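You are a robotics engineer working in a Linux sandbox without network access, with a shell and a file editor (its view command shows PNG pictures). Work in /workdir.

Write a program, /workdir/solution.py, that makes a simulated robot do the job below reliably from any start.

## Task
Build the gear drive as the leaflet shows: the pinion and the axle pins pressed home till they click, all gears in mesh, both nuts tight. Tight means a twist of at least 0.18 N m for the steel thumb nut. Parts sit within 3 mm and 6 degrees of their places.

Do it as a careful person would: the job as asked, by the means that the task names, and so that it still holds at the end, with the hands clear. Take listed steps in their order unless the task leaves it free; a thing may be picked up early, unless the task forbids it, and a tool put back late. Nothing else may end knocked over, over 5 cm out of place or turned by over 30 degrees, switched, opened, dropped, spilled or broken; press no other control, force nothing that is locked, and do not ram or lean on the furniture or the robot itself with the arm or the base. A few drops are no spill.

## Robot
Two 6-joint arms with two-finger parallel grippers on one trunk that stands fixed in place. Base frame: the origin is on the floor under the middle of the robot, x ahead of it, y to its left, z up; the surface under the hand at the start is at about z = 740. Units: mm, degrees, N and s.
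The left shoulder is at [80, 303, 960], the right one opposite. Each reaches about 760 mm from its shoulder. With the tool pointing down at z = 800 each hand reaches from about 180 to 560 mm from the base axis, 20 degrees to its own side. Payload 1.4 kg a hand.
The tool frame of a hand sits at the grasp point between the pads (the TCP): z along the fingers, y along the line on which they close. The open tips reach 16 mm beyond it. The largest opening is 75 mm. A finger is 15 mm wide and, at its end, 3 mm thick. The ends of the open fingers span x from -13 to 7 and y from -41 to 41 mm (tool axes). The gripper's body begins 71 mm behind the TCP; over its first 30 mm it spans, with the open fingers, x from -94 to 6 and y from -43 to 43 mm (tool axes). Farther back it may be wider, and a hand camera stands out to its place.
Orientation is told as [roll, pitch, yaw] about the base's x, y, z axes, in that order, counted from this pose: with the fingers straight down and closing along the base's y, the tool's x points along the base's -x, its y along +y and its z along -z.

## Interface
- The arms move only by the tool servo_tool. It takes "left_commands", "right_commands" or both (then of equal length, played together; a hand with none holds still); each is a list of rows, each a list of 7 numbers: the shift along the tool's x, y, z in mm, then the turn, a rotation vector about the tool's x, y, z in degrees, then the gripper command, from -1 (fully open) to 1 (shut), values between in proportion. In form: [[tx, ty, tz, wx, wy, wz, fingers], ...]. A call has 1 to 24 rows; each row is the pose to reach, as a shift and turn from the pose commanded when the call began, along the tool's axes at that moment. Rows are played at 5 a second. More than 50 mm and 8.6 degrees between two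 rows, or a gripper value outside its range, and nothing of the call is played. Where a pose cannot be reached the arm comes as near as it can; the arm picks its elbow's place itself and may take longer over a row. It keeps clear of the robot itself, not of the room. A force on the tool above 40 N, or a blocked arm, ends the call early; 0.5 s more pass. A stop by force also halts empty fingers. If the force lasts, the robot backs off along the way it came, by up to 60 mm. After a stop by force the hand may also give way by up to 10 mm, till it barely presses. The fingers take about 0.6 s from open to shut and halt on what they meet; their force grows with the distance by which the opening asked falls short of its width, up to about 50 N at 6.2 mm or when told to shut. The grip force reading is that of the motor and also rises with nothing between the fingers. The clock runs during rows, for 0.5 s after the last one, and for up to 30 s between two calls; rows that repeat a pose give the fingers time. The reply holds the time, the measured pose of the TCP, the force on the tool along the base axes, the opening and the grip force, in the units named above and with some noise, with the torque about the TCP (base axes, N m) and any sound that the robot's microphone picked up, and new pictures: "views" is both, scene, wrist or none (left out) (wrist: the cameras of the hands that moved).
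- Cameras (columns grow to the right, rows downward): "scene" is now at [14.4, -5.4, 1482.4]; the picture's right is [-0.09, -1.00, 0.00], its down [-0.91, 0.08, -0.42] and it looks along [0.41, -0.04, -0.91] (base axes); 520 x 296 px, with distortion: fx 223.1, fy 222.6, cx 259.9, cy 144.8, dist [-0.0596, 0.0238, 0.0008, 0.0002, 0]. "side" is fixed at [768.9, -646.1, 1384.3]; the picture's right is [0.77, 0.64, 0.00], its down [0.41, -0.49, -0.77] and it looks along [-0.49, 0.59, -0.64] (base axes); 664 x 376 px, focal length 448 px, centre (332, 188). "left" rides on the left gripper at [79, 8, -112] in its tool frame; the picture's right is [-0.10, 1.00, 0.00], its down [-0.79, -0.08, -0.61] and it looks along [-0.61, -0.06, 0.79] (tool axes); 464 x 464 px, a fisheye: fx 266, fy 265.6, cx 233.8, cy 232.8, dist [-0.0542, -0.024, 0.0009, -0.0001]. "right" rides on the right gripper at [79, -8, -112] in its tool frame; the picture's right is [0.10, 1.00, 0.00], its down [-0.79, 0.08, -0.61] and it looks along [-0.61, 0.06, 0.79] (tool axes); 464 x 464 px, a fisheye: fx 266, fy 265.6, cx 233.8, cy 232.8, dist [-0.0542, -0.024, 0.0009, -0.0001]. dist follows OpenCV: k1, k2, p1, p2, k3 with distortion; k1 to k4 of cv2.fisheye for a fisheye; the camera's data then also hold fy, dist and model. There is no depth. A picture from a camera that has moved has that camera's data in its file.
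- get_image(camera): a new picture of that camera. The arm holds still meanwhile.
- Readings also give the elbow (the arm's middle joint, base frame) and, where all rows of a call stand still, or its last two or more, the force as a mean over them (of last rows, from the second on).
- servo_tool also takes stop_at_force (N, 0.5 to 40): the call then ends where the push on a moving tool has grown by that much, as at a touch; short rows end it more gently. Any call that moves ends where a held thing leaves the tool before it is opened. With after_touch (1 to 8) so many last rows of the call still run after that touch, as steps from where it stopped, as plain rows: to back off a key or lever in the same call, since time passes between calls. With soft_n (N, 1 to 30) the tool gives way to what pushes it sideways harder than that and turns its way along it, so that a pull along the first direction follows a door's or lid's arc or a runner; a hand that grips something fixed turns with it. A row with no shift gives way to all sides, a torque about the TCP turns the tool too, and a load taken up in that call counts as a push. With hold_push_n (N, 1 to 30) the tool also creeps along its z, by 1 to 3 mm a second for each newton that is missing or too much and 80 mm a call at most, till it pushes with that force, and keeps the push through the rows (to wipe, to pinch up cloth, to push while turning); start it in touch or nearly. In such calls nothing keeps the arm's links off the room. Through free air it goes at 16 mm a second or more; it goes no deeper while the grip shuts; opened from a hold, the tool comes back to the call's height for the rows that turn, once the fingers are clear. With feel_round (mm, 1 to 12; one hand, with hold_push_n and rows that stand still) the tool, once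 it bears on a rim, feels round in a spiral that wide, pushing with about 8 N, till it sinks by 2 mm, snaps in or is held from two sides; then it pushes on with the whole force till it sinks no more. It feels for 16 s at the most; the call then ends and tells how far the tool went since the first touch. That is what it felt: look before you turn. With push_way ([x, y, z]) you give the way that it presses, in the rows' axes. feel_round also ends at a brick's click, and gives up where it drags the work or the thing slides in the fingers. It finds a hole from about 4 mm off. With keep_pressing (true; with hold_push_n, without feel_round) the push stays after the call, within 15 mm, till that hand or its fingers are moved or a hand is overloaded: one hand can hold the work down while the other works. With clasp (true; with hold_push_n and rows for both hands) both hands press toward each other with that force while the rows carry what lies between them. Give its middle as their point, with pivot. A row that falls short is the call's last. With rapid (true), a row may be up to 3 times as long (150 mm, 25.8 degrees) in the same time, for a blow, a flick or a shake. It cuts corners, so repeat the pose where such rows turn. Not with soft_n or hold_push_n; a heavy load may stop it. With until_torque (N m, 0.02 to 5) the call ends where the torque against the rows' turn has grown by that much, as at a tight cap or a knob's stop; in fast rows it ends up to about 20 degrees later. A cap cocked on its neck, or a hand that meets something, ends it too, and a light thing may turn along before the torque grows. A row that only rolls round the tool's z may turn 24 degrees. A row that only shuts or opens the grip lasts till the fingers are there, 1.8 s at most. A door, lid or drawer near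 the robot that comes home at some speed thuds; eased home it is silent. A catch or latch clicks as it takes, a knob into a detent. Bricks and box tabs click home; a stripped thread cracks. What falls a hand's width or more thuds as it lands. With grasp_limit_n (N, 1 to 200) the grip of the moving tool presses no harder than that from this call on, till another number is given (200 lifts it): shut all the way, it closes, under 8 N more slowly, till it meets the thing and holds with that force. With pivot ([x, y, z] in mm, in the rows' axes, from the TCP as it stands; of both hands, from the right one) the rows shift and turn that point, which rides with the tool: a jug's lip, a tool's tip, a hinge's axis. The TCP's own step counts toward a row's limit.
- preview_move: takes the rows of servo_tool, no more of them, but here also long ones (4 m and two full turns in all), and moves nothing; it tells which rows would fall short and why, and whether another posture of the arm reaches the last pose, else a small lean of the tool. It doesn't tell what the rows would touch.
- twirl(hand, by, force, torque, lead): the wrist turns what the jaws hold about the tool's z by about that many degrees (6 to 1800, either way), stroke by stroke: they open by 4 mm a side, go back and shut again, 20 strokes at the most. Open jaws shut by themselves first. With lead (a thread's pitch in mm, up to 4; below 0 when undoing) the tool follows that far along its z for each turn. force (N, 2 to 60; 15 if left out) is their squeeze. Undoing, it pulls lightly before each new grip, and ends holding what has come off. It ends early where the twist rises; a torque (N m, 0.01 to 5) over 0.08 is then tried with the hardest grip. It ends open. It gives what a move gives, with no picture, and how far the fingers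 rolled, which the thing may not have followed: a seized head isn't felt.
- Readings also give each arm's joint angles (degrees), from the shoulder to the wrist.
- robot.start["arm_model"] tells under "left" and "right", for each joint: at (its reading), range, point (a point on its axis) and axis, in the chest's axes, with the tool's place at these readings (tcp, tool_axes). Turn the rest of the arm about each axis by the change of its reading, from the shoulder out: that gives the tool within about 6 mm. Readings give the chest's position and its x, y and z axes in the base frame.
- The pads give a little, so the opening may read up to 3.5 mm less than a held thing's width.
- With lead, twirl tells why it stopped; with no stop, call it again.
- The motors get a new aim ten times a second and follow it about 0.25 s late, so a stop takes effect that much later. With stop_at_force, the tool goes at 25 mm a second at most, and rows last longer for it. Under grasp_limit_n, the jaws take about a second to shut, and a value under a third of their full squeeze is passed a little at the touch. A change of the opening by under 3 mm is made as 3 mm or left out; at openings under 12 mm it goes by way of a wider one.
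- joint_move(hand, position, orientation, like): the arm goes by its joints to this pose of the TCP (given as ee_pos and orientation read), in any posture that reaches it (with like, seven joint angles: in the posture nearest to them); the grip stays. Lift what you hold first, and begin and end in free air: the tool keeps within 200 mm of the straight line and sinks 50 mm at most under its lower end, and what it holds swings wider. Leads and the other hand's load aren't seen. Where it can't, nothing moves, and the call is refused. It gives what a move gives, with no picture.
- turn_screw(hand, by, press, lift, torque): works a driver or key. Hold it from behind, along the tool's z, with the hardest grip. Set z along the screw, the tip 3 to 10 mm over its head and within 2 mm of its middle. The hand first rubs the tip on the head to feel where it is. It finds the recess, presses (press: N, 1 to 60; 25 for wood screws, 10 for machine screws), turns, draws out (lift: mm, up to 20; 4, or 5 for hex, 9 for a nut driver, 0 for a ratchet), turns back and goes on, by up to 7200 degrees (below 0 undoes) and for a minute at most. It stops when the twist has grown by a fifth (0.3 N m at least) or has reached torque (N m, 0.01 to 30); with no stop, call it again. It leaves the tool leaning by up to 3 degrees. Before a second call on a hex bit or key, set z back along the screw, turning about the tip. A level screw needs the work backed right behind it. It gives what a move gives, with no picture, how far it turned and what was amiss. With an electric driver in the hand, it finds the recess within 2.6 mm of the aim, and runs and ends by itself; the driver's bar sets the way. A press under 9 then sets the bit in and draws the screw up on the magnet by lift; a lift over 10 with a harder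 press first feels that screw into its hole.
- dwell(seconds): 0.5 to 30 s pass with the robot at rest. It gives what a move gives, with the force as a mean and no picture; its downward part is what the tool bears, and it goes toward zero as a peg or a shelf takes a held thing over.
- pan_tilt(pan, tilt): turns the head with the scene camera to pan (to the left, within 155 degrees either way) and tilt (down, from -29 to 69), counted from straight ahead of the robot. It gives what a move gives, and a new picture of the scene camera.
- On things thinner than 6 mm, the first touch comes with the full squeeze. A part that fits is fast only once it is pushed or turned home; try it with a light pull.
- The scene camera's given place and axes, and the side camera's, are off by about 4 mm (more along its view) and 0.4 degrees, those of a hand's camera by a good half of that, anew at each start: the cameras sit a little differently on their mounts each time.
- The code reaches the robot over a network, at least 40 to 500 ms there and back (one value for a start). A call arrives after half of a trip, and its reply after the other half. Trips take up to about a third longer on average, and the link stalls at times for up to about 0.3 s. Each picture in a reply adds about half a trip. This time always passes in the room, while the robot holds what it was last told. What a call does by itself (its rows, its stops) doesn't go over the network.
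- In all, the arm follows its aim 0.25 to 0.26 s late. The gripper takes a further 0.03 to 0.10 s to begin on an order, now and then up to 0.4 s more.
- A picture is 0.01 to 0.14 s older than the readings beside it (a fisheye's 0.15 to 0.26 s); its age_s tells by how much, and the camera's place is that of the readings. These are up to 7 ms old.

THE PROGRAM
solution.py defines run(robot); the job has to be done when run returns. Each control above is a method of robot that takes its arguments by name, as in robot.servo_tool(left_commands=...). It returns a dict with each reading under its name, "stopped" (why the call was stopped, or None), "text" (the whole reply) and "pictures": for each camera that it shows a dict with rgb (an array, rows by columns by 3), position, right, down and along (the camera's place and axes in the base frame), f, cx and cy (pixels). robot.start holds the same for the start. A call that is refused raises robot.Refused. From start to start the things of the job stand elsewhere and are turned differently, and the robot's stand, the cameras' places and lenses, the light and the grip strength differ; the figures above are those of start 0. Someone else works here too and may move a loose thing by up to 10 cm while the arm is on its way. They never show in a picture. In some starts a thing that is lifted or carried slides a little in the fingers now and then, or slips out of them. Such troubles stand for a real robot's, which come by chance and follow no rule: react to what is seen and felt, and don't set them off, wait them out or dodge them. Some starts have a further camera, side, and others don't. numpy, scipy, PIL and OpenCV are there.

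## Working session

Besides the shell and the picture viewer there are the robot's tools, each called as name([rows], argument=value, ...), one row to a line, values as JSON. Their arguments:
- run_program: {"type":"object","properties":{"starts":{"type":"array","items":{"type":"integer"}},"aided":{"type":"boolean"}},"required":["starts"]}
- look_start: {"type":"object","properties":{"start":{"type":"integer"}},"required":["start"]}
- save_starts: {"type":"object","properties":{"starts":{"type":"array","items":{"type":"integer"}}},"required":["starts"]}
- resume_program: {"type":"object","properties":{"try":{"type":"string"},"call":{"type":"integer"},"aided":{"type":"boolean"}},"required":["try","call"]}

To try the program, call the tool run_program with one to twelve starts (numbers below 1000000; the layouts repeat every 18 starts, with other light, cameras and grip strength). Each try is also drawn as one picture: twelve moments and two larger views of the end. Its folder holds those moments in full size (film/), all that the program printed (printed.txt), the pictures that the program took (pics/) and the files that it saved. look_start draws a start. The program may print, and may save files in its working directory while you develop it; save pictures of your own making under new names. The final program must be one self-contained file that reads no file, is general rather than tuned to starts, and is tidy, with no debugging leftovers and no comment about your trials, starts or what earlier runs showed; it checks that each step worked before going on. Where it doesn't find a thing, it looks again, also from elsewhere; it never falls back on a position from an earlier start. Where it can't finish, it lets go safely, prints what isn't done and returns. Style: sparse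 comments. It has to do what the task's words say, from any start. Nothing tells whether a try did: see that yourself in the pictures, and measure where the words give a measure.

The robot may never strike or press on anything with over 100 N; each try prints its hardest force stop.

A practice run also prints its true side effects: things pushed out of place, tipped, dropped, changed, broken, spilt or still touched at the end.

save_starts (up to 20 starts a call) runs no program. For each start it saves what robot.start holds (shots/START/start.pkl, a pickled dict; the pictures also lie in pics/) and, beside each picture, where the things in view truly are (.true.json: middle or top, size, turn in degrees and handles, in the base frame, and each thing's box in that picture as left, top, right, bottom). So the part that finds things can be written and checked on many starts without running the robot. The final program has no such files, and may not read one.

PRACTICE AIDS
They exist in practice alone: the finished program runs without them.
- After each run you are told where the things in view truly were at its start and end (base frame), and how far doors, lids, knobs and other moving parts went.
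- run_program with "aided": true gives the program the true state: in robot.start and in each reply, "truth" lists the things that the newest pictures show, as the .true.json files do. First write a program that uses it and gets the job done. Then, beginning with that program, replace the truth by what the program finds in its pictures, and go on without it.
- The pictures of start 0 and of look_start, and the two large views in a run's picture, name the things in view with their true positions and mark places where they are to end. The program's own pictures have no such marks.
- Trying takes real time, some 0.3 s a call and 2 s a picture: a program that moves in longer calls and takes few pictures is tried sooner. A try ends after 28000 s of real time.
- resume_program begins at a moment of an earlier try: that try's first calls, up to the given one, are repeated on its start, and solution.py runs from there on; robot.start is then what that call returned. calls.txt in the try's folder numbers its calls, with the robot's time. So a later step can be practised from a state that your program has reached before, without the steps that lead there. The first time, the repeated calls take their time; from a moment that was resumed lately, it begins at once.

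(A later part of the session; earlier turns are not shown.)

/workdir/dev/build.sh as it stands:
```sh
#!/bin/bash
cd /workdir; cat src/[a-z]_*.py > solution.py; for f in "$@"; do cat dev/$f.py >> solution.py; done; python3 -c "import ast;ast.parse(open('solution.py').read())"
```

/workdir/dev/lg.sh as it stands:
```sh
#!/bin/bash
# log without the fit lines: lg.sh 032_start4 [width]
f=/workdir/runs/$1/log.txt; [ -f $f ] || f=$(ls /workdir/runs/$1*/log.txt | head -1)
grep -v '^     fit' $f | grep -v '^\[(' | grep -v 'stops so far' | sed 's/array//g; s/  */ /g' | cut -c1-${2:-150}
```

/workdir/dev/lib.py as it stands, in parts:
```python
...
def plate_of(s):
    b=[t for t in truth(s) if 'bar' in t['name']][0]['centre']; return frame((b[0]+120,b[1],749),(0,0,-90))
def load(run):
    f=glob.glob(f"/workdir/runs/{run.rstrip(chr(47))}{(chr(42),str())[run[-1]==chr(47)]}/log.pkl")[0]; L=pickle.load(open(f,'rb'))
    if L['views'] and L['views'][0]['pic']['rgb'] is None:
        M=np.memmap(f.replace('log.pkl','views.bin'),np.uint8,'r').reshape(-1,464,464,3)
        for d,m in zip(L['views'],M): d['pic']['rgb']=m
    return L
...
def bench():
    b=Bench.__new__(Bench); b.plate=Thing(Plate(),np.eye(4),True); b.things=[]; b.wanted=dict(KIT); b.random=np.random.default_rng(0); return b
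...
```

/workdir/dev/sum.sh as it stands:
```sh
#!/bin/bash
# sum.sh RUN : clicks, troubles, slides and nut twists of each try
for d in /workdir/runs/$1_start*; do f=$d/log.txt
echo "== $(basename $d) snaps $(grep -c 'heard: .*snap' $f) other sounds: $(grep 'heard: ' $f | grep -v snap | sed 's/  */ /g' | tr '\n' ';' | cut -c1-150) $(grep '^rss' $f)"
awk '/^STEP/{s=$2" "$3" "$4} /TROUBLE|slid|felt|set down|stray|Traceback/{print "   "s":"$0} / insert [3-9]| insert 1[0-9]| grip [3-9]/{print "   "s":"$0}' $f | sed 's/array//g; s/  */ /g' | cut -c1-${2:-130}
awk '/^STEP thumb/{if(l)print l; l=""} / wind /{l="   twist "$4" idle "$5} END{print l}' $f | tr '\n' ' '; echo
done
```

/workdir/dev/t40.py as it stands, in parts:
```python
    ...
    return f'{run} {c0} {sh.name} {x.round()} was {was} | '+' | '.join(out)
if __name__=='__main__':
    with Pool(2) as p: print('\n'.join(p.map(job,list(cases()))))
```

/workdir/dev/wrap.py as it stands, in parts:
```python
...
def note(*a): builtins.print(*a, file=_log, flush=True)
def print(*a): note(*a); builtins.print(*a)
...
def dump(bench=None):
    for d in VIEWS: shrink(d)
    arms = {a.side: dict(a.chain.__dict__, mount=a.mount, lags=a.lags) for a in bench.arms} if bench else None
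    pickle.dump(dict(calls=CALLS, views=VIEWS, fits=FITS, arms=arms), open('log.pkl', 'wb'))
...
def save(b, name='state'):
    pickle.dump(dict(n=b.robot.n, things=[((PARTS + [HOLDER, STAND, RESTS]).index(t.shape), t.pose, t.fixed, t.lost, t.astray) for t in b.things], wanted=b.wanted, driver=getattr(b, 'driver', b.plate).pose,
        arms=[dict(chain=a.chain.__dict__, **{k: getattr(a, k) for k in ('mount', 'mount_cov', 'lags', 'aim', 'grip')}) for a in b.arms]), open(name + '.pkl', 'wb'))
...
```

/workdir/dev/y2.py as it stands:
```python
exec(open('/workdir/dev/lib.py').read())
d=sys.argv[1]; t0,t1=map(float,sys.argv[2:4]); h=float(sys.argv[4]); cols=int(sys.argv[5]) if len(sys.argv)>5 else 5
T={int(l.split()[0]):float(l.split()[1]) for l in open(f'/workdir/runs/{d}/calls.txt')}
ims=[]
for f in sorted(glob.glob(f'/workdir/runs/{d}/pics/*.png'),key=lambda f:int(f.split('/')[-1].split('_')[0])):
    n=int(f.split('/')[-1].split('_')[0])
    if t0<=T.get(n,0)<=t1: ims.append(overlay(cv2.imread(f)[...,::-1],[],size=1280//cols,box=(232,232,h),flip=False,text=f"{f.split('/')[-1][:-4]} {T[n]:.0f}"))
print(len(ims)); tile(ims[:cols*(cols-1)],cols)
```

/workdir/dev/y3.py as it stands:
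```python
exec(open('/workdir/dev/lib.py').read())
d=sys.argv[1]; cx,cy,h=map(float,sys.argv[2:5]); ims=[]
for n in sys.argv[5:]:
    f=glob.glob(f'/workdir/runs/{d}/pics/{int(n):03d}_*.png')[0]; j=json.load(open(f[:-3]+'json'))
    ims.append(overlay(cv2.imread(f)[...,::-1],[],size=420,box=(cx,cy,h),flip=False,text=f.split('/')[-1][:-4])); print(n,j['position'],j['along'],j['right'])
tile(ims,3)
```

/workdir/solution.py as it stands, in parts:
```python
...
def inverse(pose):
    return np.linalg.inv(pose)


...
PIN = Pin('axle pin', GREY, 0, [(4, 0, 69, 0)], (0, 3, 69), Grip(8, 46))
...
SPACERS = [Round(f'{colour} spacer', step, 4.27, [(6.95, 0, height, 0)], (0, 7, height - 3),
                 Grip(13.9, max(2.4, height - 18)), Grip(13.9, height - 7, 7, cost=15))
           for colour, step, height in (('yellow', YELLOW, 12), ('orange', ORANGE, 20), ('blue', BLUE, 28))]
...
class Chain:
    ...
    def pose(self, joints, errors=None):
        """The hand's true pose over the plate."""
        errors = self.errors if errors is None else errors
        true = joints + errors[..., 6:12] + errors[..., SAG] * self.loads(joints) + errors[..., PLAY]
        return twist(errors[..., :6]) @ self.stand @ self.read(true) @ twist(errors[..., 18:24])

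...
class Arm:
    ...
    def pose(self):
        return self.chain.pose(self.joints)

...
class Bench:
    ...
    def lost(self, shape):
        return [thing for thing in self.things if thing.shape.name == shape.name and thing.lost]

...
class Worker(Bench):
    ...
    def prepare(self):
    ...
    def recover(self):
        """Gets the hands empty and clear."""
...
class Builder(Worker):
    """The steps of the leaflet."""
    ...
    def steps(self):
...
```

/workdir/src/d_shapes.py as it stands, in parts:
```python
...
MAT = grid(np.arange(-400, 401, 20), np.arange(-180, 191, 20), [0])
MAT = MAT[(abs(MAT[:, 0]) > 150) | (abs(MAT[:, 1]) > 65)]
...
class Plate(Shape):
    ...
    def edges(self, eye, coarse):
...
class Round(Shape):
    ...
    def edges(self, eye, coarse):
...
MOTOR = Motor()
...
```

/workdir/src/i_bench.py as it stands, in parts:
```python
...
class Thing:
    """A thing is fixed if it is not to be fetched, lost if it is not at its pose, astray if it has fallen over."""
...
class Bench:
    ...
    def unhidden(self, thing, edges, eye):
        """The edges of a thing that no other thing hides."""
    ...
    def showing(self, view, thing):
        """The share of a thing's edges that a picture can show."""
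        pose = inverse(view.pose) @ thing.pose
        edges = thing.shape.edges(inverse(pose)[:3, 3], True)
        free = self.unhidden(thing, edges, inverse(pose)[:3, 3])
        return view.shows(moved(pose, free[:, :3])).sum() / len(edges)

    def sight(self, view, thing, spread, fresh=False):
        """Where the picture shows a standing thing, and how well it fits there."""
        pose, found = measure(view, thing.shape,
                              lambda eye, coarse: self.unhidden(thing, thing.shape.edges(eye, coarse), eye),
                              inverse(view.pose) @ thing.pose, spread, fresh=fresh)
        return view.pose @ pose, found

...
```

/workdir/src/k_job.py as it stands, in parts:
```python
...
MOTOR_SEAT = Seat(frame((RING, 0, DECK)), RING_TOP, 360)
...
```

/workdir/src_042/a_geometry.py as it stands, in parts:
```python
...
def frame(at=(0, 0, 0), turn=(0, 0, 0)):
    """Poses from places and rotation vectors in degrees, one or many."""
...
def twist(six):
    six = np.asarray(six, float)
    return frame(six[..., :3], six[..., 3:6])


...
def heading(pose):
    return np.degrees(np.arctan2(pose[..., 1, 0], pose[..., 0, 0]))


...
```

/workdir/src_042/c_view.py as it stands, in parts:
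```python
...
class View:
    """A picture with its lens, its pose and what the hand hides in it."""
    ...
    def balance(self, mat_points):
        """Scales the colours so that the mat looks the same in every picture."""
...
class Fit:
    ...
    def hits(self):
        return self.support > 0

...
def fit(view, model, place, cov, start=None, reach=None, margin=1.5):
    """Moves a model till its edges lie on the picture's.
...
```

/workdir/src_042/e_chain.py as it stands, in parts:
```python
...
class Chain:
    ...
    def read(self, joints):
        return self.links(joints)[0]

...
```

View /workdir/v/b.png

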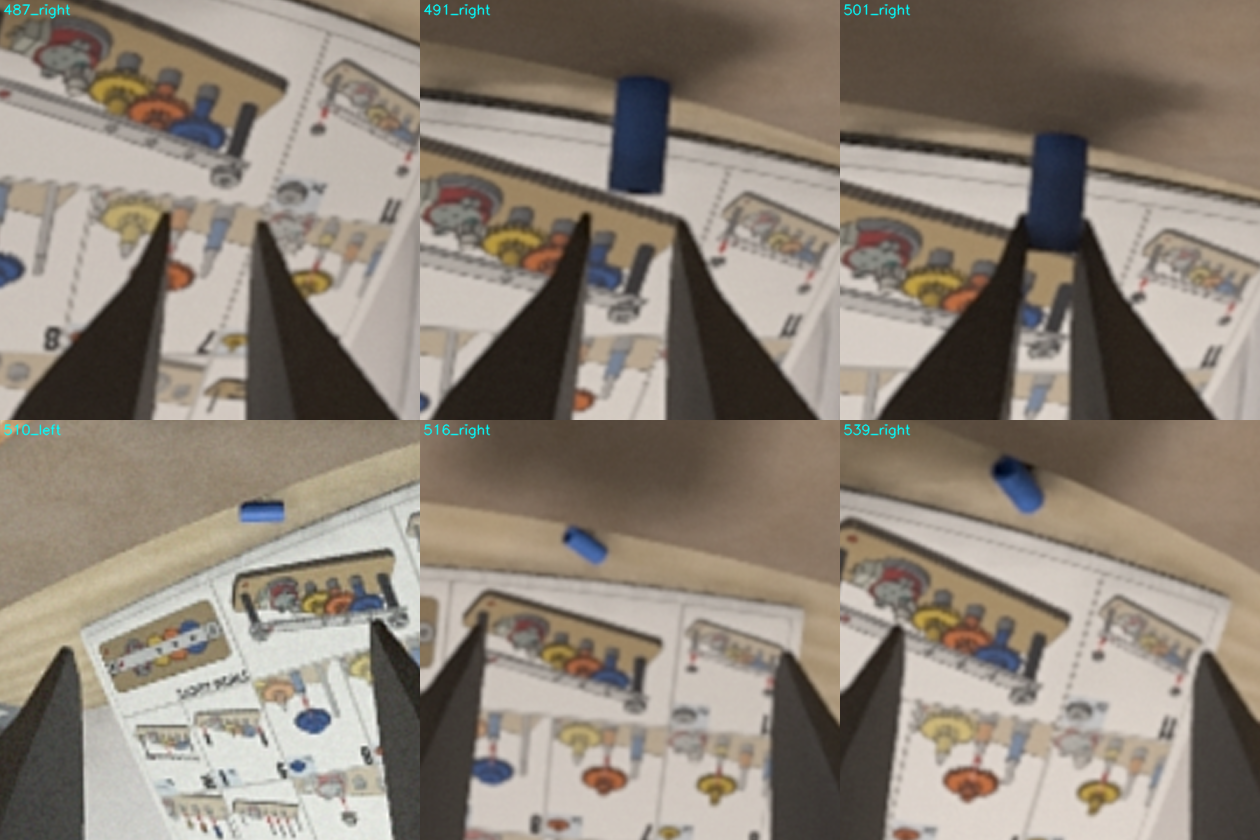

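View /workdir/v/a.png

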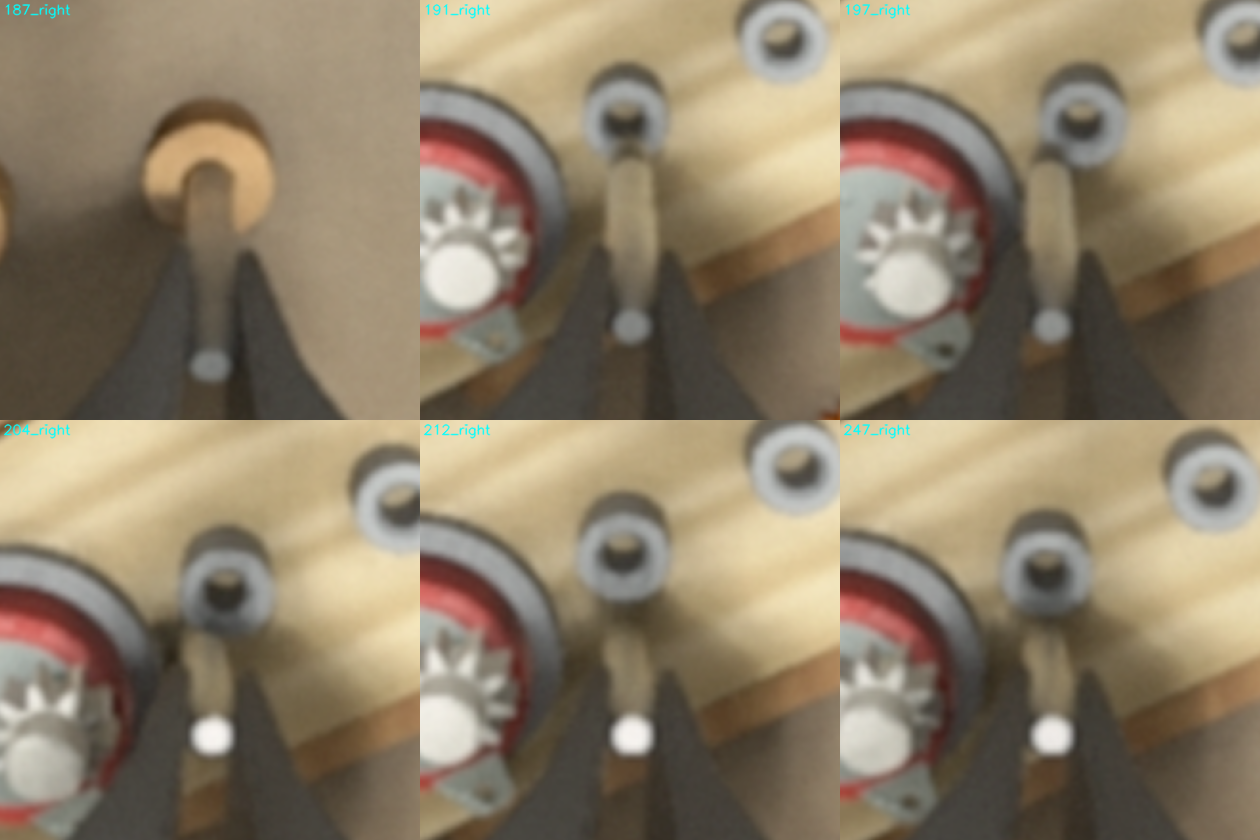

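```bash
cd /workdir && cp -r src src_044 && cp solution.py dev/solution_044.py && cat > dev/x16.py <<'E'
def run(robot):
    robot = Spy(robot); b = Builder(robot); name = 'prepare'
    try:
        b.prepare(); note([(t.shape.name, t.pose[:2, 3].round().tolist()) for t in b.things])
        x = inverse(b.arms[0].chain.stand)[0, 3]
        last = 99 if x < 415 else 3 if x < 465 else 7
        b.seek0 = b.seek
        def seek(shape):
            if b.lost(shape) and (shape is PIN or shape is SPACERS[2]) and last < 99: raise KeyError('lost')
            return b.seek0(shape)
        b.seek = seek
        for k, (name, step) in enumerate(b.steps()[:last + 1]):
            note('STEP', name, robot.t, robot.n); save(b, f'state{k}'); step()
        b.recover()
    except (Trouble, KeyError) as e: print(name, e); note(traceback.format_exc())
    finally:
        import resource; note('rss', resource.getrusage(resource.RUSAGE_SELF).ru_maxrss // 1024); dump(b)
E
dev/build.sh wrap x16
```

```text
(no output)
```

run_program(starts=[117,120,122])

```text
start 117: the program ran to its end; ended at 2021 s after 786 calls; force stops 0; side effects: none; picture: runs/045_start117/film.png
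truly, at the start (base frame, mm): red gear motor middle [270.0, -174.0, 767.0], turned -21.0 degrees; yellow spacer middle [523.0, 192.0, 755.0], turned 40.0 degrees; yellow gear middle [522.0, 107.0, 765.0], turned 69.0 degrees; orange spacer middle [312.0, 51.0, 759.0], turned -32.0 degrees; orange gear middle [361.0, 253.0, 761.0], turned -101.0 degrees; blue spacer middle [352.0, 391.0, 763.0], turned -141.0 degrees; blue gear middle [420.0, 392.0, 757.0], turned -125.0 degrees; black sleeve middle [506.0, 302.0, 779.0], turned 95.0 degrees; black sleeve middle [418.0, 291.0, 779.0], turned -66.0 degrees; bridge bar middle [270.0, 40.0, 764.0], turned -90.0 degrees; white pinion middle [528.0, -284.0, 758.0], turned -111.0 degrees; axle pin middle [390.0, -160.0, 783.0], turned -90.0 degrees; axle pin middle [390.0, -210.0, 783.0], turned -90.0 degrees; axle pin middle [390.0, -260.0, 783.0], turned -90.0 degrees; steel thumb nut middle [334.0, -258.0, 755.0], turned -60.0 degrees; steel thumb nut middle [475.0, -13.0, 755.0], turned -152.0 degrees
truly, at the end (base frame, mm): red gear motor middle [390.0, -22.0, 779.0], turned -90.0 degrees; yellow spacer middle [390.0, 40.0, 781.0], turned -110.0 degrees; yellow gear middle [390.0, 40.0, 803.0], turned -21.0 degrees; orange spacer middle [390.0, 77.0, 785.0], turned -27.0 degrees; orange gear middle [390.0, 76.0, 807.0], turned -75.0 degrees; blue spacer middle [390.0, 113.0, 789.0], turned 145.0 degrees; blue gear middle [390.0, 113.0, 811.0], turned 153.0 degrees; black sleeve middle [391.0, 153.0, 790.0], turned -120.0 degrees; black sleeve middle [390.0, -74.0, 790.0], turned 67.0 degrees; bridge bar middle [390.0, 39.0, 823.0], turned -90.0 degrees; white pinion middle [390.0, 3.0, 796.0], turned -52.0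 degrees; axle pin middle [390.0, 76.0, 795.0], turned -70.0 degrees; axle pin middle [390.0, 40.0, 795.0], turned -95.0 degrees; axle pin middle [391.0, 113.0, 795.0], turned 135.0 degrees; steel thumb nut middle [390.0, -75.0, 832.0], turned 125.0 degrees; steel thumb nut middle [391.0, 153.0, 832.0], turned -149.0 degrees

start 120: the program ran to its end; ended at 1070 s after 430 calls; force stops 0; side effects: none; picture: runs/045_start120/film.png
truly, at the start (base frame, mm): red gear motor middle [620.0, -145.0, 767.0], turned 28.0 degrees; yellow spacer middle [645.0, 54.0, 755.0], turned -93.0 degrees; yellow gear middle [606.0, 143.0, 765.0], turned 23.0 degrees; orange spacer middle [404.0, -8.0, 759.0], turned 129.0 degrees; orange gear middle [441.0, 326.0, 761.0], turned 35.0 degrees; blue spacer middle [693.0, -21.0, 763.0], turned -37.0 degrees; blue gear middle [572.0, 308.0, 757.0], turned -21.0 degrees; black sleeve middle [517.0, 101.0, 779.0], turned -75.0 degrees; black sleeve middle [412.0, 40.0, 779.0], turned -109.0 degrees; bridge bar middle [370.0, -60.0, 764.0], turned -90.0 degrees; white pinion middle [337.0, -377.0, 758.0], turned -131.0 degrees; axle pin middle [490.0, -260.0, 783.0], turned -90.0 degrees; axle pin middle [490.0, -310.0, 783.0], turned -90.0 degrees; axle pin middle [490.0, -360.0, 783.0], turned -90.0 degrees; steel thumb nut middle [340.0, -254.0, 755.0], turned -122.0 degrees; steel thumb nut middle [459.0, -264.0, 755.0], turned -96.0 degrees
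truly, at the end (base frame, mm): red gear motor middle [491.0, -121.0, 779.0], turned -91.0 degrees; yellow spacer middle [490.0, -59.0, 781.0], turned -50.0 degrees; yellow gear middle [606.0, 143.0, 765.0], turned 23.0 degrees; orange spacer middle [490.0, -23.0, 785.0], turned 150.0 degrees; orange gear middle [441.0, 326.0, 761.0], turned 35.0 degrees; blue spacer middle [490.0, 13.0, 789.0], turned -27.0 degrees; blue gear middle [572.0, 308.0, 757.0], turned -21.0 degrees; black sleeve middle [517.0, 101.0, 779.0], turned -75.0 degrees; black sleeve middle [412.0, 40.0, 779.0], turned -109.0 degrees; bridge bar middle [370.0, -60.0, 764.0], turned -90.0 degrees; white pinion middle [491.0, -96.0, 796.0], turned 39.0 degrees; axle pin middle [490.0, 13.0, 795.0], turned -135.0 degrees; axle pin middle [490.0, -23.0, 795.0], turned 115.0 degrees; axle pin middle [490.0, -59.0, 795.0], turned -110.0 degrees; steel thumb nut middle [340.0, -254.0, 755.0], turned -122.0 degrees; steel thumb nut middle [459.0, -264.0, 755.0], turned -96.0 degrees

start 122: the program ran to its end; ended at 482 s after 199 calls; force stops 0; side effects: none; picture: runs/045_start122/film.png
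truly, at the start (base frame, mm): red gear motor middle [578.0, -220.0, 767.0], turned 51.0 degrees; yellow spacer middle [495.0, 141.0, 755.0], turned -159.0 degrees; yellow gear middle [391.0, 294.0, 765.0], turned -53.0 degrees; orange spacer middle [529.0, 223.0, 759.0], turned -73.0 degrees; orange gear middle [576.0, -50.0, 761.0], turned 41.0 degrees; blue spacer middle [365.0, -3.0, 763.0], turned -111.0 degrees; blue gear middle [389.0, 186.0, 757.0], turned -6.0 degrees; black sleeve middle [551.0, 132.0, 779.0], turned -99.0 degrees; black sleeve middle [397.0, 101.0, 779.0], turned 9.0 degrees; bridge bar middle [320.0, -60.0, 764.0], turned -90.0 degrees; white pinion middle [398.0, -262.0, 758.0], turned 144.0 degrees; axle pin middle [440.0, -260.0, 783.0], turned -90.0 degrees; axle pin middle [440.0, -310.0, 783.0], turned -90.0 degrees; axle pin middle [440.0, -360.0, 783.0], turned -90.0 degrees; steel thumb nut middle [627.0, -341.0, 755.0], turned -93.0 degrees; steel thumb nut middle [327.0, -380.0, 755.0], turned 19.0 degrees
truly, at the end (base frame, mm): red gear motor middle [440.0, -122.0, 779.0], turned -91.0 degrees; yellow spacer middle [495.0, 141.0, 755.0], turned -159.0 degrees; yellow gear middle [391.0, 294.0, 765.0], turned -53.0 degrees; orange spacer middle [529.0, 223.0, 759.0], turned -73.0 degrees; orange gear middle [576.0, -50.0, 761.0], turned 41.0 degrees; blue spacer middle [365.0, -3.0, 763.0], turned -111.0 degrees; blue gear middle [389.0, 186.0, 757.0], turned -6.0 degrees; black sleeve middle [551.0, 132.0, 779.0], turned -99.0 degrees; black sleeve middle [397.0, 101.0, 779.0], turned 9.0 degrees; bridge bar middle [320.0, -60.0, 764.0], turned -90.0 degrees; white pinion middle [440.0, -96.0, 796.0], turned 123.0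 degrees; axle pin middle [440.0, -260.0, 783.0], turned -90.0 degrees; axle pin middle [440.0, -23.0, 795.0], turned 75.0 degrees; axle pin middle [440.0, -60.0, 795.0], turned -64.0 degrees; steel thumb nut middle [627.0, -341.0, 755.0], turned -93.0 degrees; steel thumb nut middle [327.0, -380.0, 755.0], turned 19.0 degrees
```

```bash
cd /workdir && dev/sum.sh 045; dev/lg.sh 045_start120 | sed -n '/STEP the blue spacer/,$p'; dev/lg.sh 045_start122 | sed -n '/STEP axle pin 1/,$p'; dev/lg.sh 045_start117 | sed -n '/STEP the blue gear/,/STEP sleeve 1/p'
```

```text
== 045_start117 snaps 4 other sounds:  rss 297
 thumb nut 2: [605] TROUBLE the right arm was stopped: stopped in row 11 (right hand): the held thing left the tool; the commanded
 thumb nut 2: [627] TROUBLE the thumb nut is not where it was
 thumb nut 2: [641] set down 62.0 [140. -99. 62.15] 65.95
   twist 0.36 idle 0.04    twist 0.42 idle 0.04 
== 045_start120 snaps 4 other sounds:  rss 292
 the motor 157.9: [73] set down 0.0 [175. 99. 0.] 33.13
 the motor 157.9: [96] set down 0.0 [175. 99. 0.] 25.1
 the motor 157.9: [115] set down 0.0 [175. 99. 0.] 25.42
 the motor 157.9: [140] TROUBLE the right arm was stopped: stopped in row 8 (right hand): the held thing left the tool; the comman
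 the motor 157.9: [159] set down 0.0 [350. -66. 0.] 16.29
 the yellow spacer: [324] set down 0.0 [175. -99. 0.] 46.81
 the blue spacer: [390] set down 0.0 [-175. -66. 0.] 53.92
 
== 045_start122 snaps 3 other sounds:  rss 260
 the motor 152.2: [63] TROUBLE the motor is not where it was
 the motor 152.2: [80] set down 0.0 [ 210. -132. 0.] 25.37
 axle pin 1: [156] slid [ 0.74 0.07 -5. 0.46 -0.91 -0.01] 3.27 25.32 0.8
 
STEP the blue spacer 927.5 377
 [377] plan False 88.8 right 120 54
 [384] grip 0 [0.11 1.15 1.96] [ 0.53 -0.28 0.68]
 [390] set down 0.0 [-175. -66. 0.] 53.92
 [396] plan True 40.34 left 45 25
 [407] grip 0 [-0.51 1.36 -0.19] [-0.05 0.38 0.7 ]
 [421] insert 0 [1.3 0.29] -8.56 0.36 [-0.19 0.29 1.08]
 [422] home [0.68 0.57 1.8 ] 0.39 [-0.61 0.35 1.13] 
 [423] home [-0.12 1.32 0.88] 0.41 [-0.75 -0.75 6.25] 
 [423] home [-0.12 1.32 0.88] 0.41 [-0.75 -0.75 6.25] 
 [428] inspect [0.61 0.09 0.97] -0.0 0.75
rss 292
STEP axle pin 1 355.2 144
 [144] plan True 8.81 right 30 0
 [150] grip 0 [-1.33 -0.33 -0.61] [-0.26 0.23 0.4 ]
 [156] slid [ 0.74 0.07 -5. 0.46 -0.91 -0.01] 3.27 25.32 0.8
 [164] insert 0 [-0.07 0.17] -5.53 0.32 [-0.31 0.53 3.02]
 [166] heard: snap
 [166] home [-0.37 -0.65 2.03] 0.22 [-0.23 0.54 14.38] snap
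 [170] inspect [-0.28 0.2 0.07] -0.0 0.68
STEP axle pin 2 413.6 170
 [170] plan True 14.28 right 30 0
 [177] grip 0 [ 0.23 -0.65 0.08] [ 0.03 -0.23 0.43]
 [190] insert 0 [0.66 0.29] -2.51 0.16 [-0.5 0.38 3.98]
 [192] heard: snap
 [192] home [ 1.13 -0.02 2.43] 0.47 [ 0.47 -0.13 12.51] snap
 [196] inspect [-0.08 -0.09 0.12] 0.0 0.63
rss 260
STEP the blue gear 834.7 330
 [330] plan True 7.98 left 90 0
 [336] grip 0 [ 0.08 0.43 -1.07] [-0.02 -0.1 0.61]
 [347] insert 0 [-0.31 -0.41] -10.29 0.12 [-0.34 -0.18 0.56]
 [348] home [ 0.56 -0.9 0.69] 0.04 [-0.15 0.13 1.12] 
 [348] home [ 0.56 -0.9 0.69] 0.04 [-0.15 0.13 1.12] 
 [352] inspect [ 0.15 -0.02 0.9 ] -33.27 0.69
 [356] inspect [ 0.1 -0.29 0.05] -0.53 0.9
STEP sleeve 1 899.0 356
```

```bash
cd /workdir && python3 dev/y2.py 044_start117 1000 1500 200 7; cat src/b_edges.py
```

```text
48


# ---------------------------------------------------------------- edge models
# An edge point is a row of 12: place, tangent, outward way, and the colour step
# from outside to inside (zero where any step will do).

ANY = (0, 0, 0)
LIGHT = (0.45, 0.45, 0.45)
DARK = (-0.45, -0.45, -0.45)
PALE = (0, 1, 0)
GREY = (-1.3, -0.3, 1.8)
RED = (0.6, -0.9, 0)
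YELLOW = (0.2, 0.6, -1)
ORANGE = (0.9, -0.3, -0.8)
BLUE = (-0.8, 0, 0.8)
WOOD = (1.2, 0, -0.8)
TEAL = (-1.2, 0.4, 0.4)


def edge_rows(places, tangents, outward, step):
    places = np.asarray(places, float)
    return np.hstack([np.broadcast_to(np.asarray(a, float), places.shape)
                      for a in (places, tangents, outward, step)])


def arc(centre, radius, step=ANY, first=0, last=360, gap=1.2):
    count = max(5, int(radius * np.radians(last - first) / gap))
    out = radial(first + (np.arange(count) + 0.5) * (last - first) / count)
    return edge_rows(np.array(centre) + radius * out, np.cross(UP, out), out, step)


def line(a, b, outward, step=ANY, gap=2.0):
    a, b = np.array(a, float), np.array(b, float)
    count = max(1, int(norm(b - a) / gap))
    return edge_rows(a + np.outer((np.arange(count) + 0.5) / count, b - a), unit(b - a), outward, step)


def outline(corners, height, step=ANY, gap=2.0):
    """The edges along corners that run counterclockwise."""
    corners = np.c_[corners, np.full(len(corners), height)]
    ways = np.diff(corners, axis=0)
    counts = np.maximum(norm(ways) // gap, 1).astype(int)
    side = np.repeat(np.arange(len(ways)), counts)
    shares = (np.arange(len(side)) - (np.cumsum(counts) - counts)[side] + 0.5) / counts[side]
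    tangents = unit(ways)[side]
    return edge_rows(corners[side] + shares[:, None] * ways[side], tangents, np.cross(tangents, UP), step)


def facing(edges, eye):
    return ((eye - edges[:, :3]) * edges[:, 6:9]).sum(1) > 0


def top_rim(edges, eye, crease=LIGHT):
    """A top's outline: where its wall shows, it is only a crease."""
    edges[facing(edges, eye), 9:] = crease
    return edges


def flanks(centre, radius, foot, top, eye, step):
    way = eye[:2] - centre
    half = np.degrees(np.arccos(min(1, radius / norm(way))))
    middle = np.degrees(np.arctan2(way[1], way[0]))
    return np.vstack([line(np.r_[centre, foot] + radius * out, np.r_[centre, top] + radius * out, out, step, 1.2)
                      for out in radial(middle + np.array([-half, half]))])


def drum(centre, radius, foot, top, eye, step, crease=LIGHT):
    low = arc((*centre, foot), radius, step)
    return np.vstack([top_rim(arc((*centre, top), radius, step), eye, crease), low[facing(low, eye)],
                      flanks(centre, radius, foot, top, eye, step)])


def cog(teeth, radius, foot, top, eye, step):
    """A toothed wheel; ten teeth have a tooth on the x axis, more have a gap there."""
    profile = [(radius - 3.6, -2.0, 0), (radius, -0.6, 0), (radius, 0.6, 0), (radius - 3.6, 2.0, 0)]
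    corners = moved(spin((np.arange(teeth + 1) + 0.5 * (teeth > 10)) * 360 / teeth), profile).reshape(-1, 3)
    rim = outline(corners[:4 * teeth + 1, :2], top, step)
    low = rim - np.r_[(top - foot) * UP, np.zeros(9)]
    toward = (unit(low[:, :2]) * unit(eye[:2] - low[:, :2])).sum(1) > 0.5
    return np.vstack([top_rim(rim, eye), low[toward & facing(low, eye) & (norm(low[:, :2]) > radius - 1)]])
```

View /workdir/v/a.png

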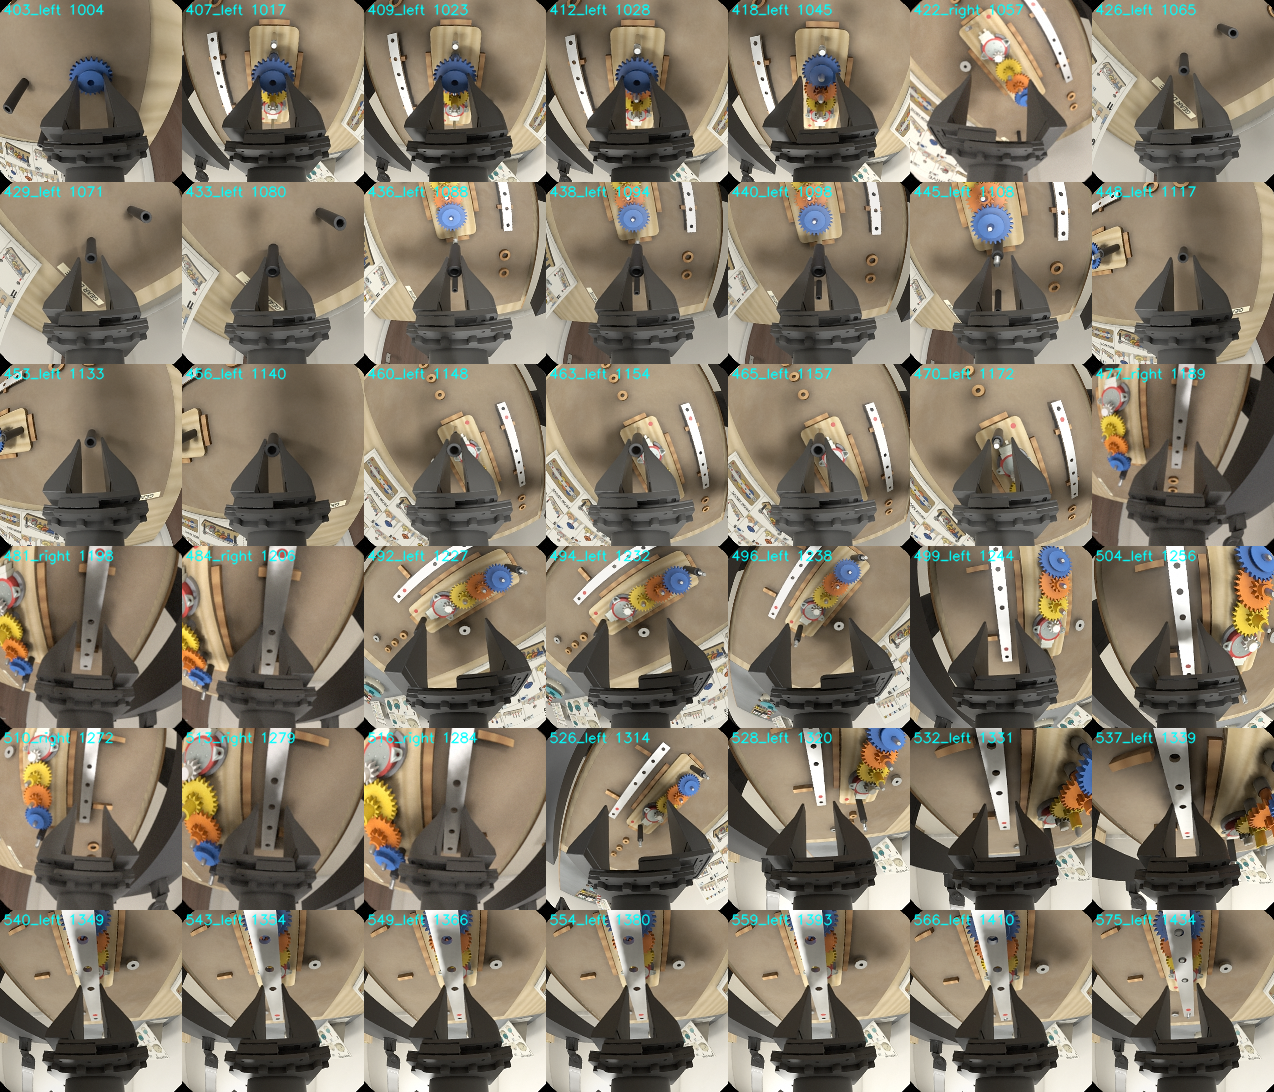

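```bash
cd /workdir && cat > dev/y4.py <<'E'
exec(open('/workdir/dev/lib.py').read())
def pics(d,a,b):
    out=[]
    for f in sorted(glob.glob(f'/workdir/runs/{d}/pics/*.png'),key=lambda f:int(f.split('/')[-1].split('_')[0])):
        n,side=f.split('/')[-1][:-4].split('_'); n=int(n)
        if a<=n<=b and side in('left','right'): out.append((n,side,dict(json.load(open(f[:-3]+'json')),rgb=cv2.imread(f)[...,::-1].copy())))
    return out
def locate(b,pic,plate,corr,opening=20,mount=None):
    v=View(pic); v.on_robot=v.pose; v.pose=inverse(plate)@v.pose; v.opening=opening
    v.mount=mount
    p0=v.pose; v.pose=p0@corr; v.balance(MAT); best=None; cov=np.diag([5,5,5,1.5,1.5,1.5])**2; rng=np.random.default_rng(0)
    for k in range(10):
        f=fit(v,lambda eye,coarse:b.unhidden(b.plate,Plate().edges(eye,coarse),eye),lambda x:inverse(v.pose@twist(x)),cov,rng.multivariate_normal(np.zeros(6),cov) if k else None)
        if best is None or f.hits.sum()>best.hits.sum(): best=f
        if f.share>.65 and f.hits.sum()>100: break
    v.pose=v.pose@twist(best.values); return v,best,inverse(p0)@v.pose
def mount_of(side):
    s=1 if side=='left' else -1
    R=np.array([(-0.10*s,1,0),(-0.79,-0.08*s,-0.61),(-0.61,-0.06*s,0.79)]).T
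    return frame((79,8*s,-112),Rotation.from_matrix(R).as_rotvec(degrees=True))
if __name__=='__main__' and sys.argv[0].endswith('y4.py'):
    d=sys.argv[1]; s=int(d.split('start')[1]); b=bench(); corr={'left':np.eye(4),'right':np.eye(4)}; ims=[]
    for n,side,pic in pics(d,int(sys.argv[2]),int(sys.argv[3])):
        v,f,c=locate(b,pic,plate_of(s),corr[side],mount=mount_of(side))
        if f.share<.5 or f.hits.sum()<80: continue
        corr[side]=c; m=Thing(MOTOR,MOTOR_SEAT.pose)
        if b.showing(v,m)<.7: continue
        pose,g=b.sight(v,m,(0.8,0.8,2.5,0.3,0.3,3)); print(n,side,f'{f.share:.2f} motor {heading(pose):.1f} share {g.share:.2f}',pose[:3,3]-MOTOR_SEAT.pose[:3,3])
E
python3 dev/y4.py 044_start117 100 814
```

```text
129 left 0.77 motor -0.4 share 0.33 [-0.62 -0.78 -0.2 ]
139 left 0.77 motor -0.2 share 0.88 [-0.06 -0.42  0.25]
157 right 0.81 motor 0.0 share 0.83 [ 0.33 -0.45 -0.35]
159 right 0.81 motor 0.0 share 0.75 [ 0.24 -0.43 -0.16]
161 right 0.83 motor -0.6 share 0.64 [ 0.13 -0.25 -0.16]
168 right 0.83 motor -0.6 share 0.67 [ 0.1  -0.25 -0.01]
170 right 0.74 motor -0.9 share 0.65 [ 0.26 -0.27 -0.36]
184 right 0.84 motor -0.5 share 0.61 [-0.07 -0.2  -0.21]
186 right 0.81 motor -0.4 share 0.60 [-0.06 -0.26 -0.13]
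193 right 0.79 motor -0.5 share 0.60 [-0.14 -0.26 -0.08]
200 right 0.82 motor -0.7 share 0.62 [-0.23 -0.26 -0.01]
215 right 0.77 motor -0.8 share 0.69 [-0.38 -0.13 -0.08]
219 right 0.79 motor -0.8 share 0.68 [-0.31 -0.07 -0.06]
226 right 0.79 motor -1.2 share 0.69 [-0.38 -0.09 -0.  ]
231 right 0.79 motor -0.8 share 0.66 [-0.24 -0.13 -0.12]
239 right 0.77 motor -0.8 share 0.71 [-0.27 -0.03 -0.13]
282 left 0.73 motor -0.5 share 0.72 [ 0.   -0.19 -0.02]
284 left 0.73 motor -0.4 share 0.69 [ 0.24 -0.2  -0.36]
289 left 0.69 motor -0.3 share 0.68 [ 0.12 -0.23 -0.15]
294 left 0.69 motor -0.6 share 0.67 [ 0.09 -0.29 -0.08]
306 left 0.71 motor -0.5 share 0.73 [-0.15 -0.1   0.  ]
308 left 0.71 motor -0.6 share 0.75 [-0.08 -0.21 -0.04]
312 left 0.70 motor -0.8 share 0.76 [-0.17 -0.19  0.08]
317 left 0.68 motor -0.6 share 0.73 [-0.18 -0.15  0.05]
320 left 0.58 motor -0.6 share 0.49 [-0.03 -0.05 -0.85]
359 left 0.58 motor -0.5 share 0.71 [-0.28 -0.3   0.07]
361 left 0.59 motor -0.4 share 0.70 [-0.11 -0.26 -0.09]
364 left 0.59 motor -0.4 share 0.69 [-0.05 -0.2  -0.15]
371 left 0.61 motor -0.5 share 0.64 [-0.04 -0.21  0.  ]
384 left 0.60 motor -0.7 share 0.70 [-0.06 -0.17  0.07]
386 left 0.57 motor -0.6 share 0.69 [-0.1  -0.15 -0.05]
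388 left 0.57 motor -0.7 share 0.70 [-0.04 -0.17 -0.02]
394 left 0.57 motor -0.7 share 0.72 [-0.02 -0.2   0.01]
492 left 0.51 motor -5.4 share 0.65 [-0.68  0.1  -1.04]
494 left 0.52 motor -5.4 share 0.67 [-0.83  0.27 -0.93]
496 left 0.55 motor -5.1 share 0.71 [-0.71  0.15 -1.25]
```

```bash
cd /workdir && python3 dev/y3.py 044_start117 232 200 190 422 465 470 477 484 492; sed -n 463,494p runs/044_start117/calls.txt | tr '\n' ';'; cat > dev/y5.py <<'E'
exec(open('/workdir/dev/y4.py').read().split("if __name__")[0])
d=sys.argv[1]; s=int(d.split('start')[1]); b=bench(); corr={'left':np.eye(4),'right':np.eye(4)}; ims=[]
for n,side,pic in pics(d,int(sys.argv[2]),int(sys.argv[3])):
    v,f,c=locate(b,pic,plate_of(s),corr[side],mount=mount_of(side))
    if f.share<.4 or f.hits.sum()<50: print(n,side,'no plate',f.share); continue
    corr[side]=c; m=Thing(MOTOR,MOTOR_SEAT.pose)
    pose,g=b.sight(v,m,(0.8,0.8,2.5,0.3,0.3,3)); print(n,side,f'{f.share:.2f} showing {b.showing(v,m):.2f} motor {heading(pose):.1f} share {g.share:.2f}',pose[:3,3]-MOTOR_SEAT.pose[:3,3])
E
python3 dev/y5.py 044_start117 394 500
```

```text
422 [340.9, -59.2, 1002.7] [0.3235, 0.5756, -0.7511] [-0.8499, 0.5256, 0.0367]
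465 [369.6, -107.7, 1022.2] [0.1678, 0.2817, -0.9448] [-0.9053, 0.4233, -0.0346]
470 [365.7, -108.8, 984.2] [0.1582, 0.3004, -0.9406] [-0.9057, 0.4234, -0.0171]
477 [271.2, -46.8, 942.0] [-0.104, 0.7564, -0.6459] [-0.9894, -0.1444, -0.0097]
484 [273.6, -44.5, 864.4] [-0.0931, 0.7611, -0.642] [-0.9895, -0.1424, -0.0253]
492 [324.7, 75.4, 1009.1] [0.4787, -0.4015, -0.7808] [0.586, 0.8084, -0.0564]
463 1154.5 s servo_tool;464 1155.5 s joint_move;465 1157.1 s servo_tool;466 1160.7 s servo_tool;467 1164.1 s servo_tool;468 1165.1 s joint_move;469 1170.6 s servo_tool;470 1171.5 s servo_tool;471 1176.7 s servo_tool;472 1177.7 s servo_tool;473 1179.5 s servo_tool;474 1182.3 s servo_tool;475 1185.1 s servo_tool;476 1186.1 s servo_tool;477 1189.2 s servo_tool;478 1192.1 s servo_tool;479 1195.3 s servo_tool;480 1196.9 s servo_tool;481 1197.9 s servo_tool;482 1200.9 s servo_tool;483 1205.5 s servo_tool;484 1206.5 s servo_tool;485 1209.8 s servo_tool;486 1212.7 s servo_tool;487 1213.7 s servo_tool;488 1217.0 s servo_tool;489 1219.8 s servo_tool;490 1222.5 s servo_tool;491 1226.0 s servo_tool;492 1226.9 s servo_tool;493 1229.0 s servo_tool;494 1231.8 s servo_tool;394 left 0.57 showing 1.00 motor -0.7 share 0.72 [-0.14 -0.17 -0.04]
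396 left 1.00 showing 0.00 motor 0.0 share 0.00 [0. 0. 0.]
399 left no plate 0.8333333333333334
403 left no plate 0.0
407 left no plate 0.37425149700598803
409 left no plate 0.3853211009174312
412 left 0.42 showing 0.43 motor -0.8 share 0.52 [ 0.11 -0.31  0.72]
418 left 0.44 showing 0.43 motor -0.6 share 0.47 [ 0.08 -0.4   0.38]
422 right no plate 0.39826839826839827
426 left no plate 0.0
429 left no plate 0.0
433 left no plate 0.0
436 left 0.56 showing 0.19 motor 0.0 share 0.39 [-0.36  0.16 -0.92]
438 left 0.53 showing 0.11 motor -0.0 share 0.38 [-0.4   0.46 -0.72]
440 left 0.51 showing 0.02 motor 0.0 share 0.00 [ 0.01 -0.    0.02]
445 left 0.51 showing 0.00 motor -0.0 share 0.00 [-0. -0.  0.]
448 left 0.53 showing 0.00 motor -0.0 share 0.00 [0. 0. 0.]
453 left 0.64 showing 0.00 motor 0.0 share 0.00 [-0. -0. -0.]
456 left 0.78 showing 0.00 motor -0.0 share 0.00 [ 0. -0. -0.]
460 left 0.69 showing 0.58 motor -0.6 share 0.46 [-0.38  0.25  0.97]
463 left 0.69 showing 0.53 motor -0.9 share 0.53 [-0.11  0.18  0.24]
465 left 0.74 showing 0.51 motor -0.7 share 0.67 [-0.08 -0.02  0.  ]
470 left 0.76 showing 0.48 motor -0.5 share 0.87 [-0.05 -0.17 -0.59]
477 right no plate 0.3380952380952381
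481 right no plate 0.3111111111111111
484 right no plate 0.351123595505618
492 left 0.48 showing 1.00 motor -5.4 share 0.65 [-0.59  0.01 -1.03]
494 left 0.52 showing 0.98 motor -5.4 share 0.68 [-0.8   0.24 -0.92]
496 left 0.56 showing 0.93 motor -5.1 share 0.70 [-0.7   0.14 -1.27]
499 left 0.44 showing 1.00 motor -5.6 share 0.64 [-0.69  0.14 -0.39]
```

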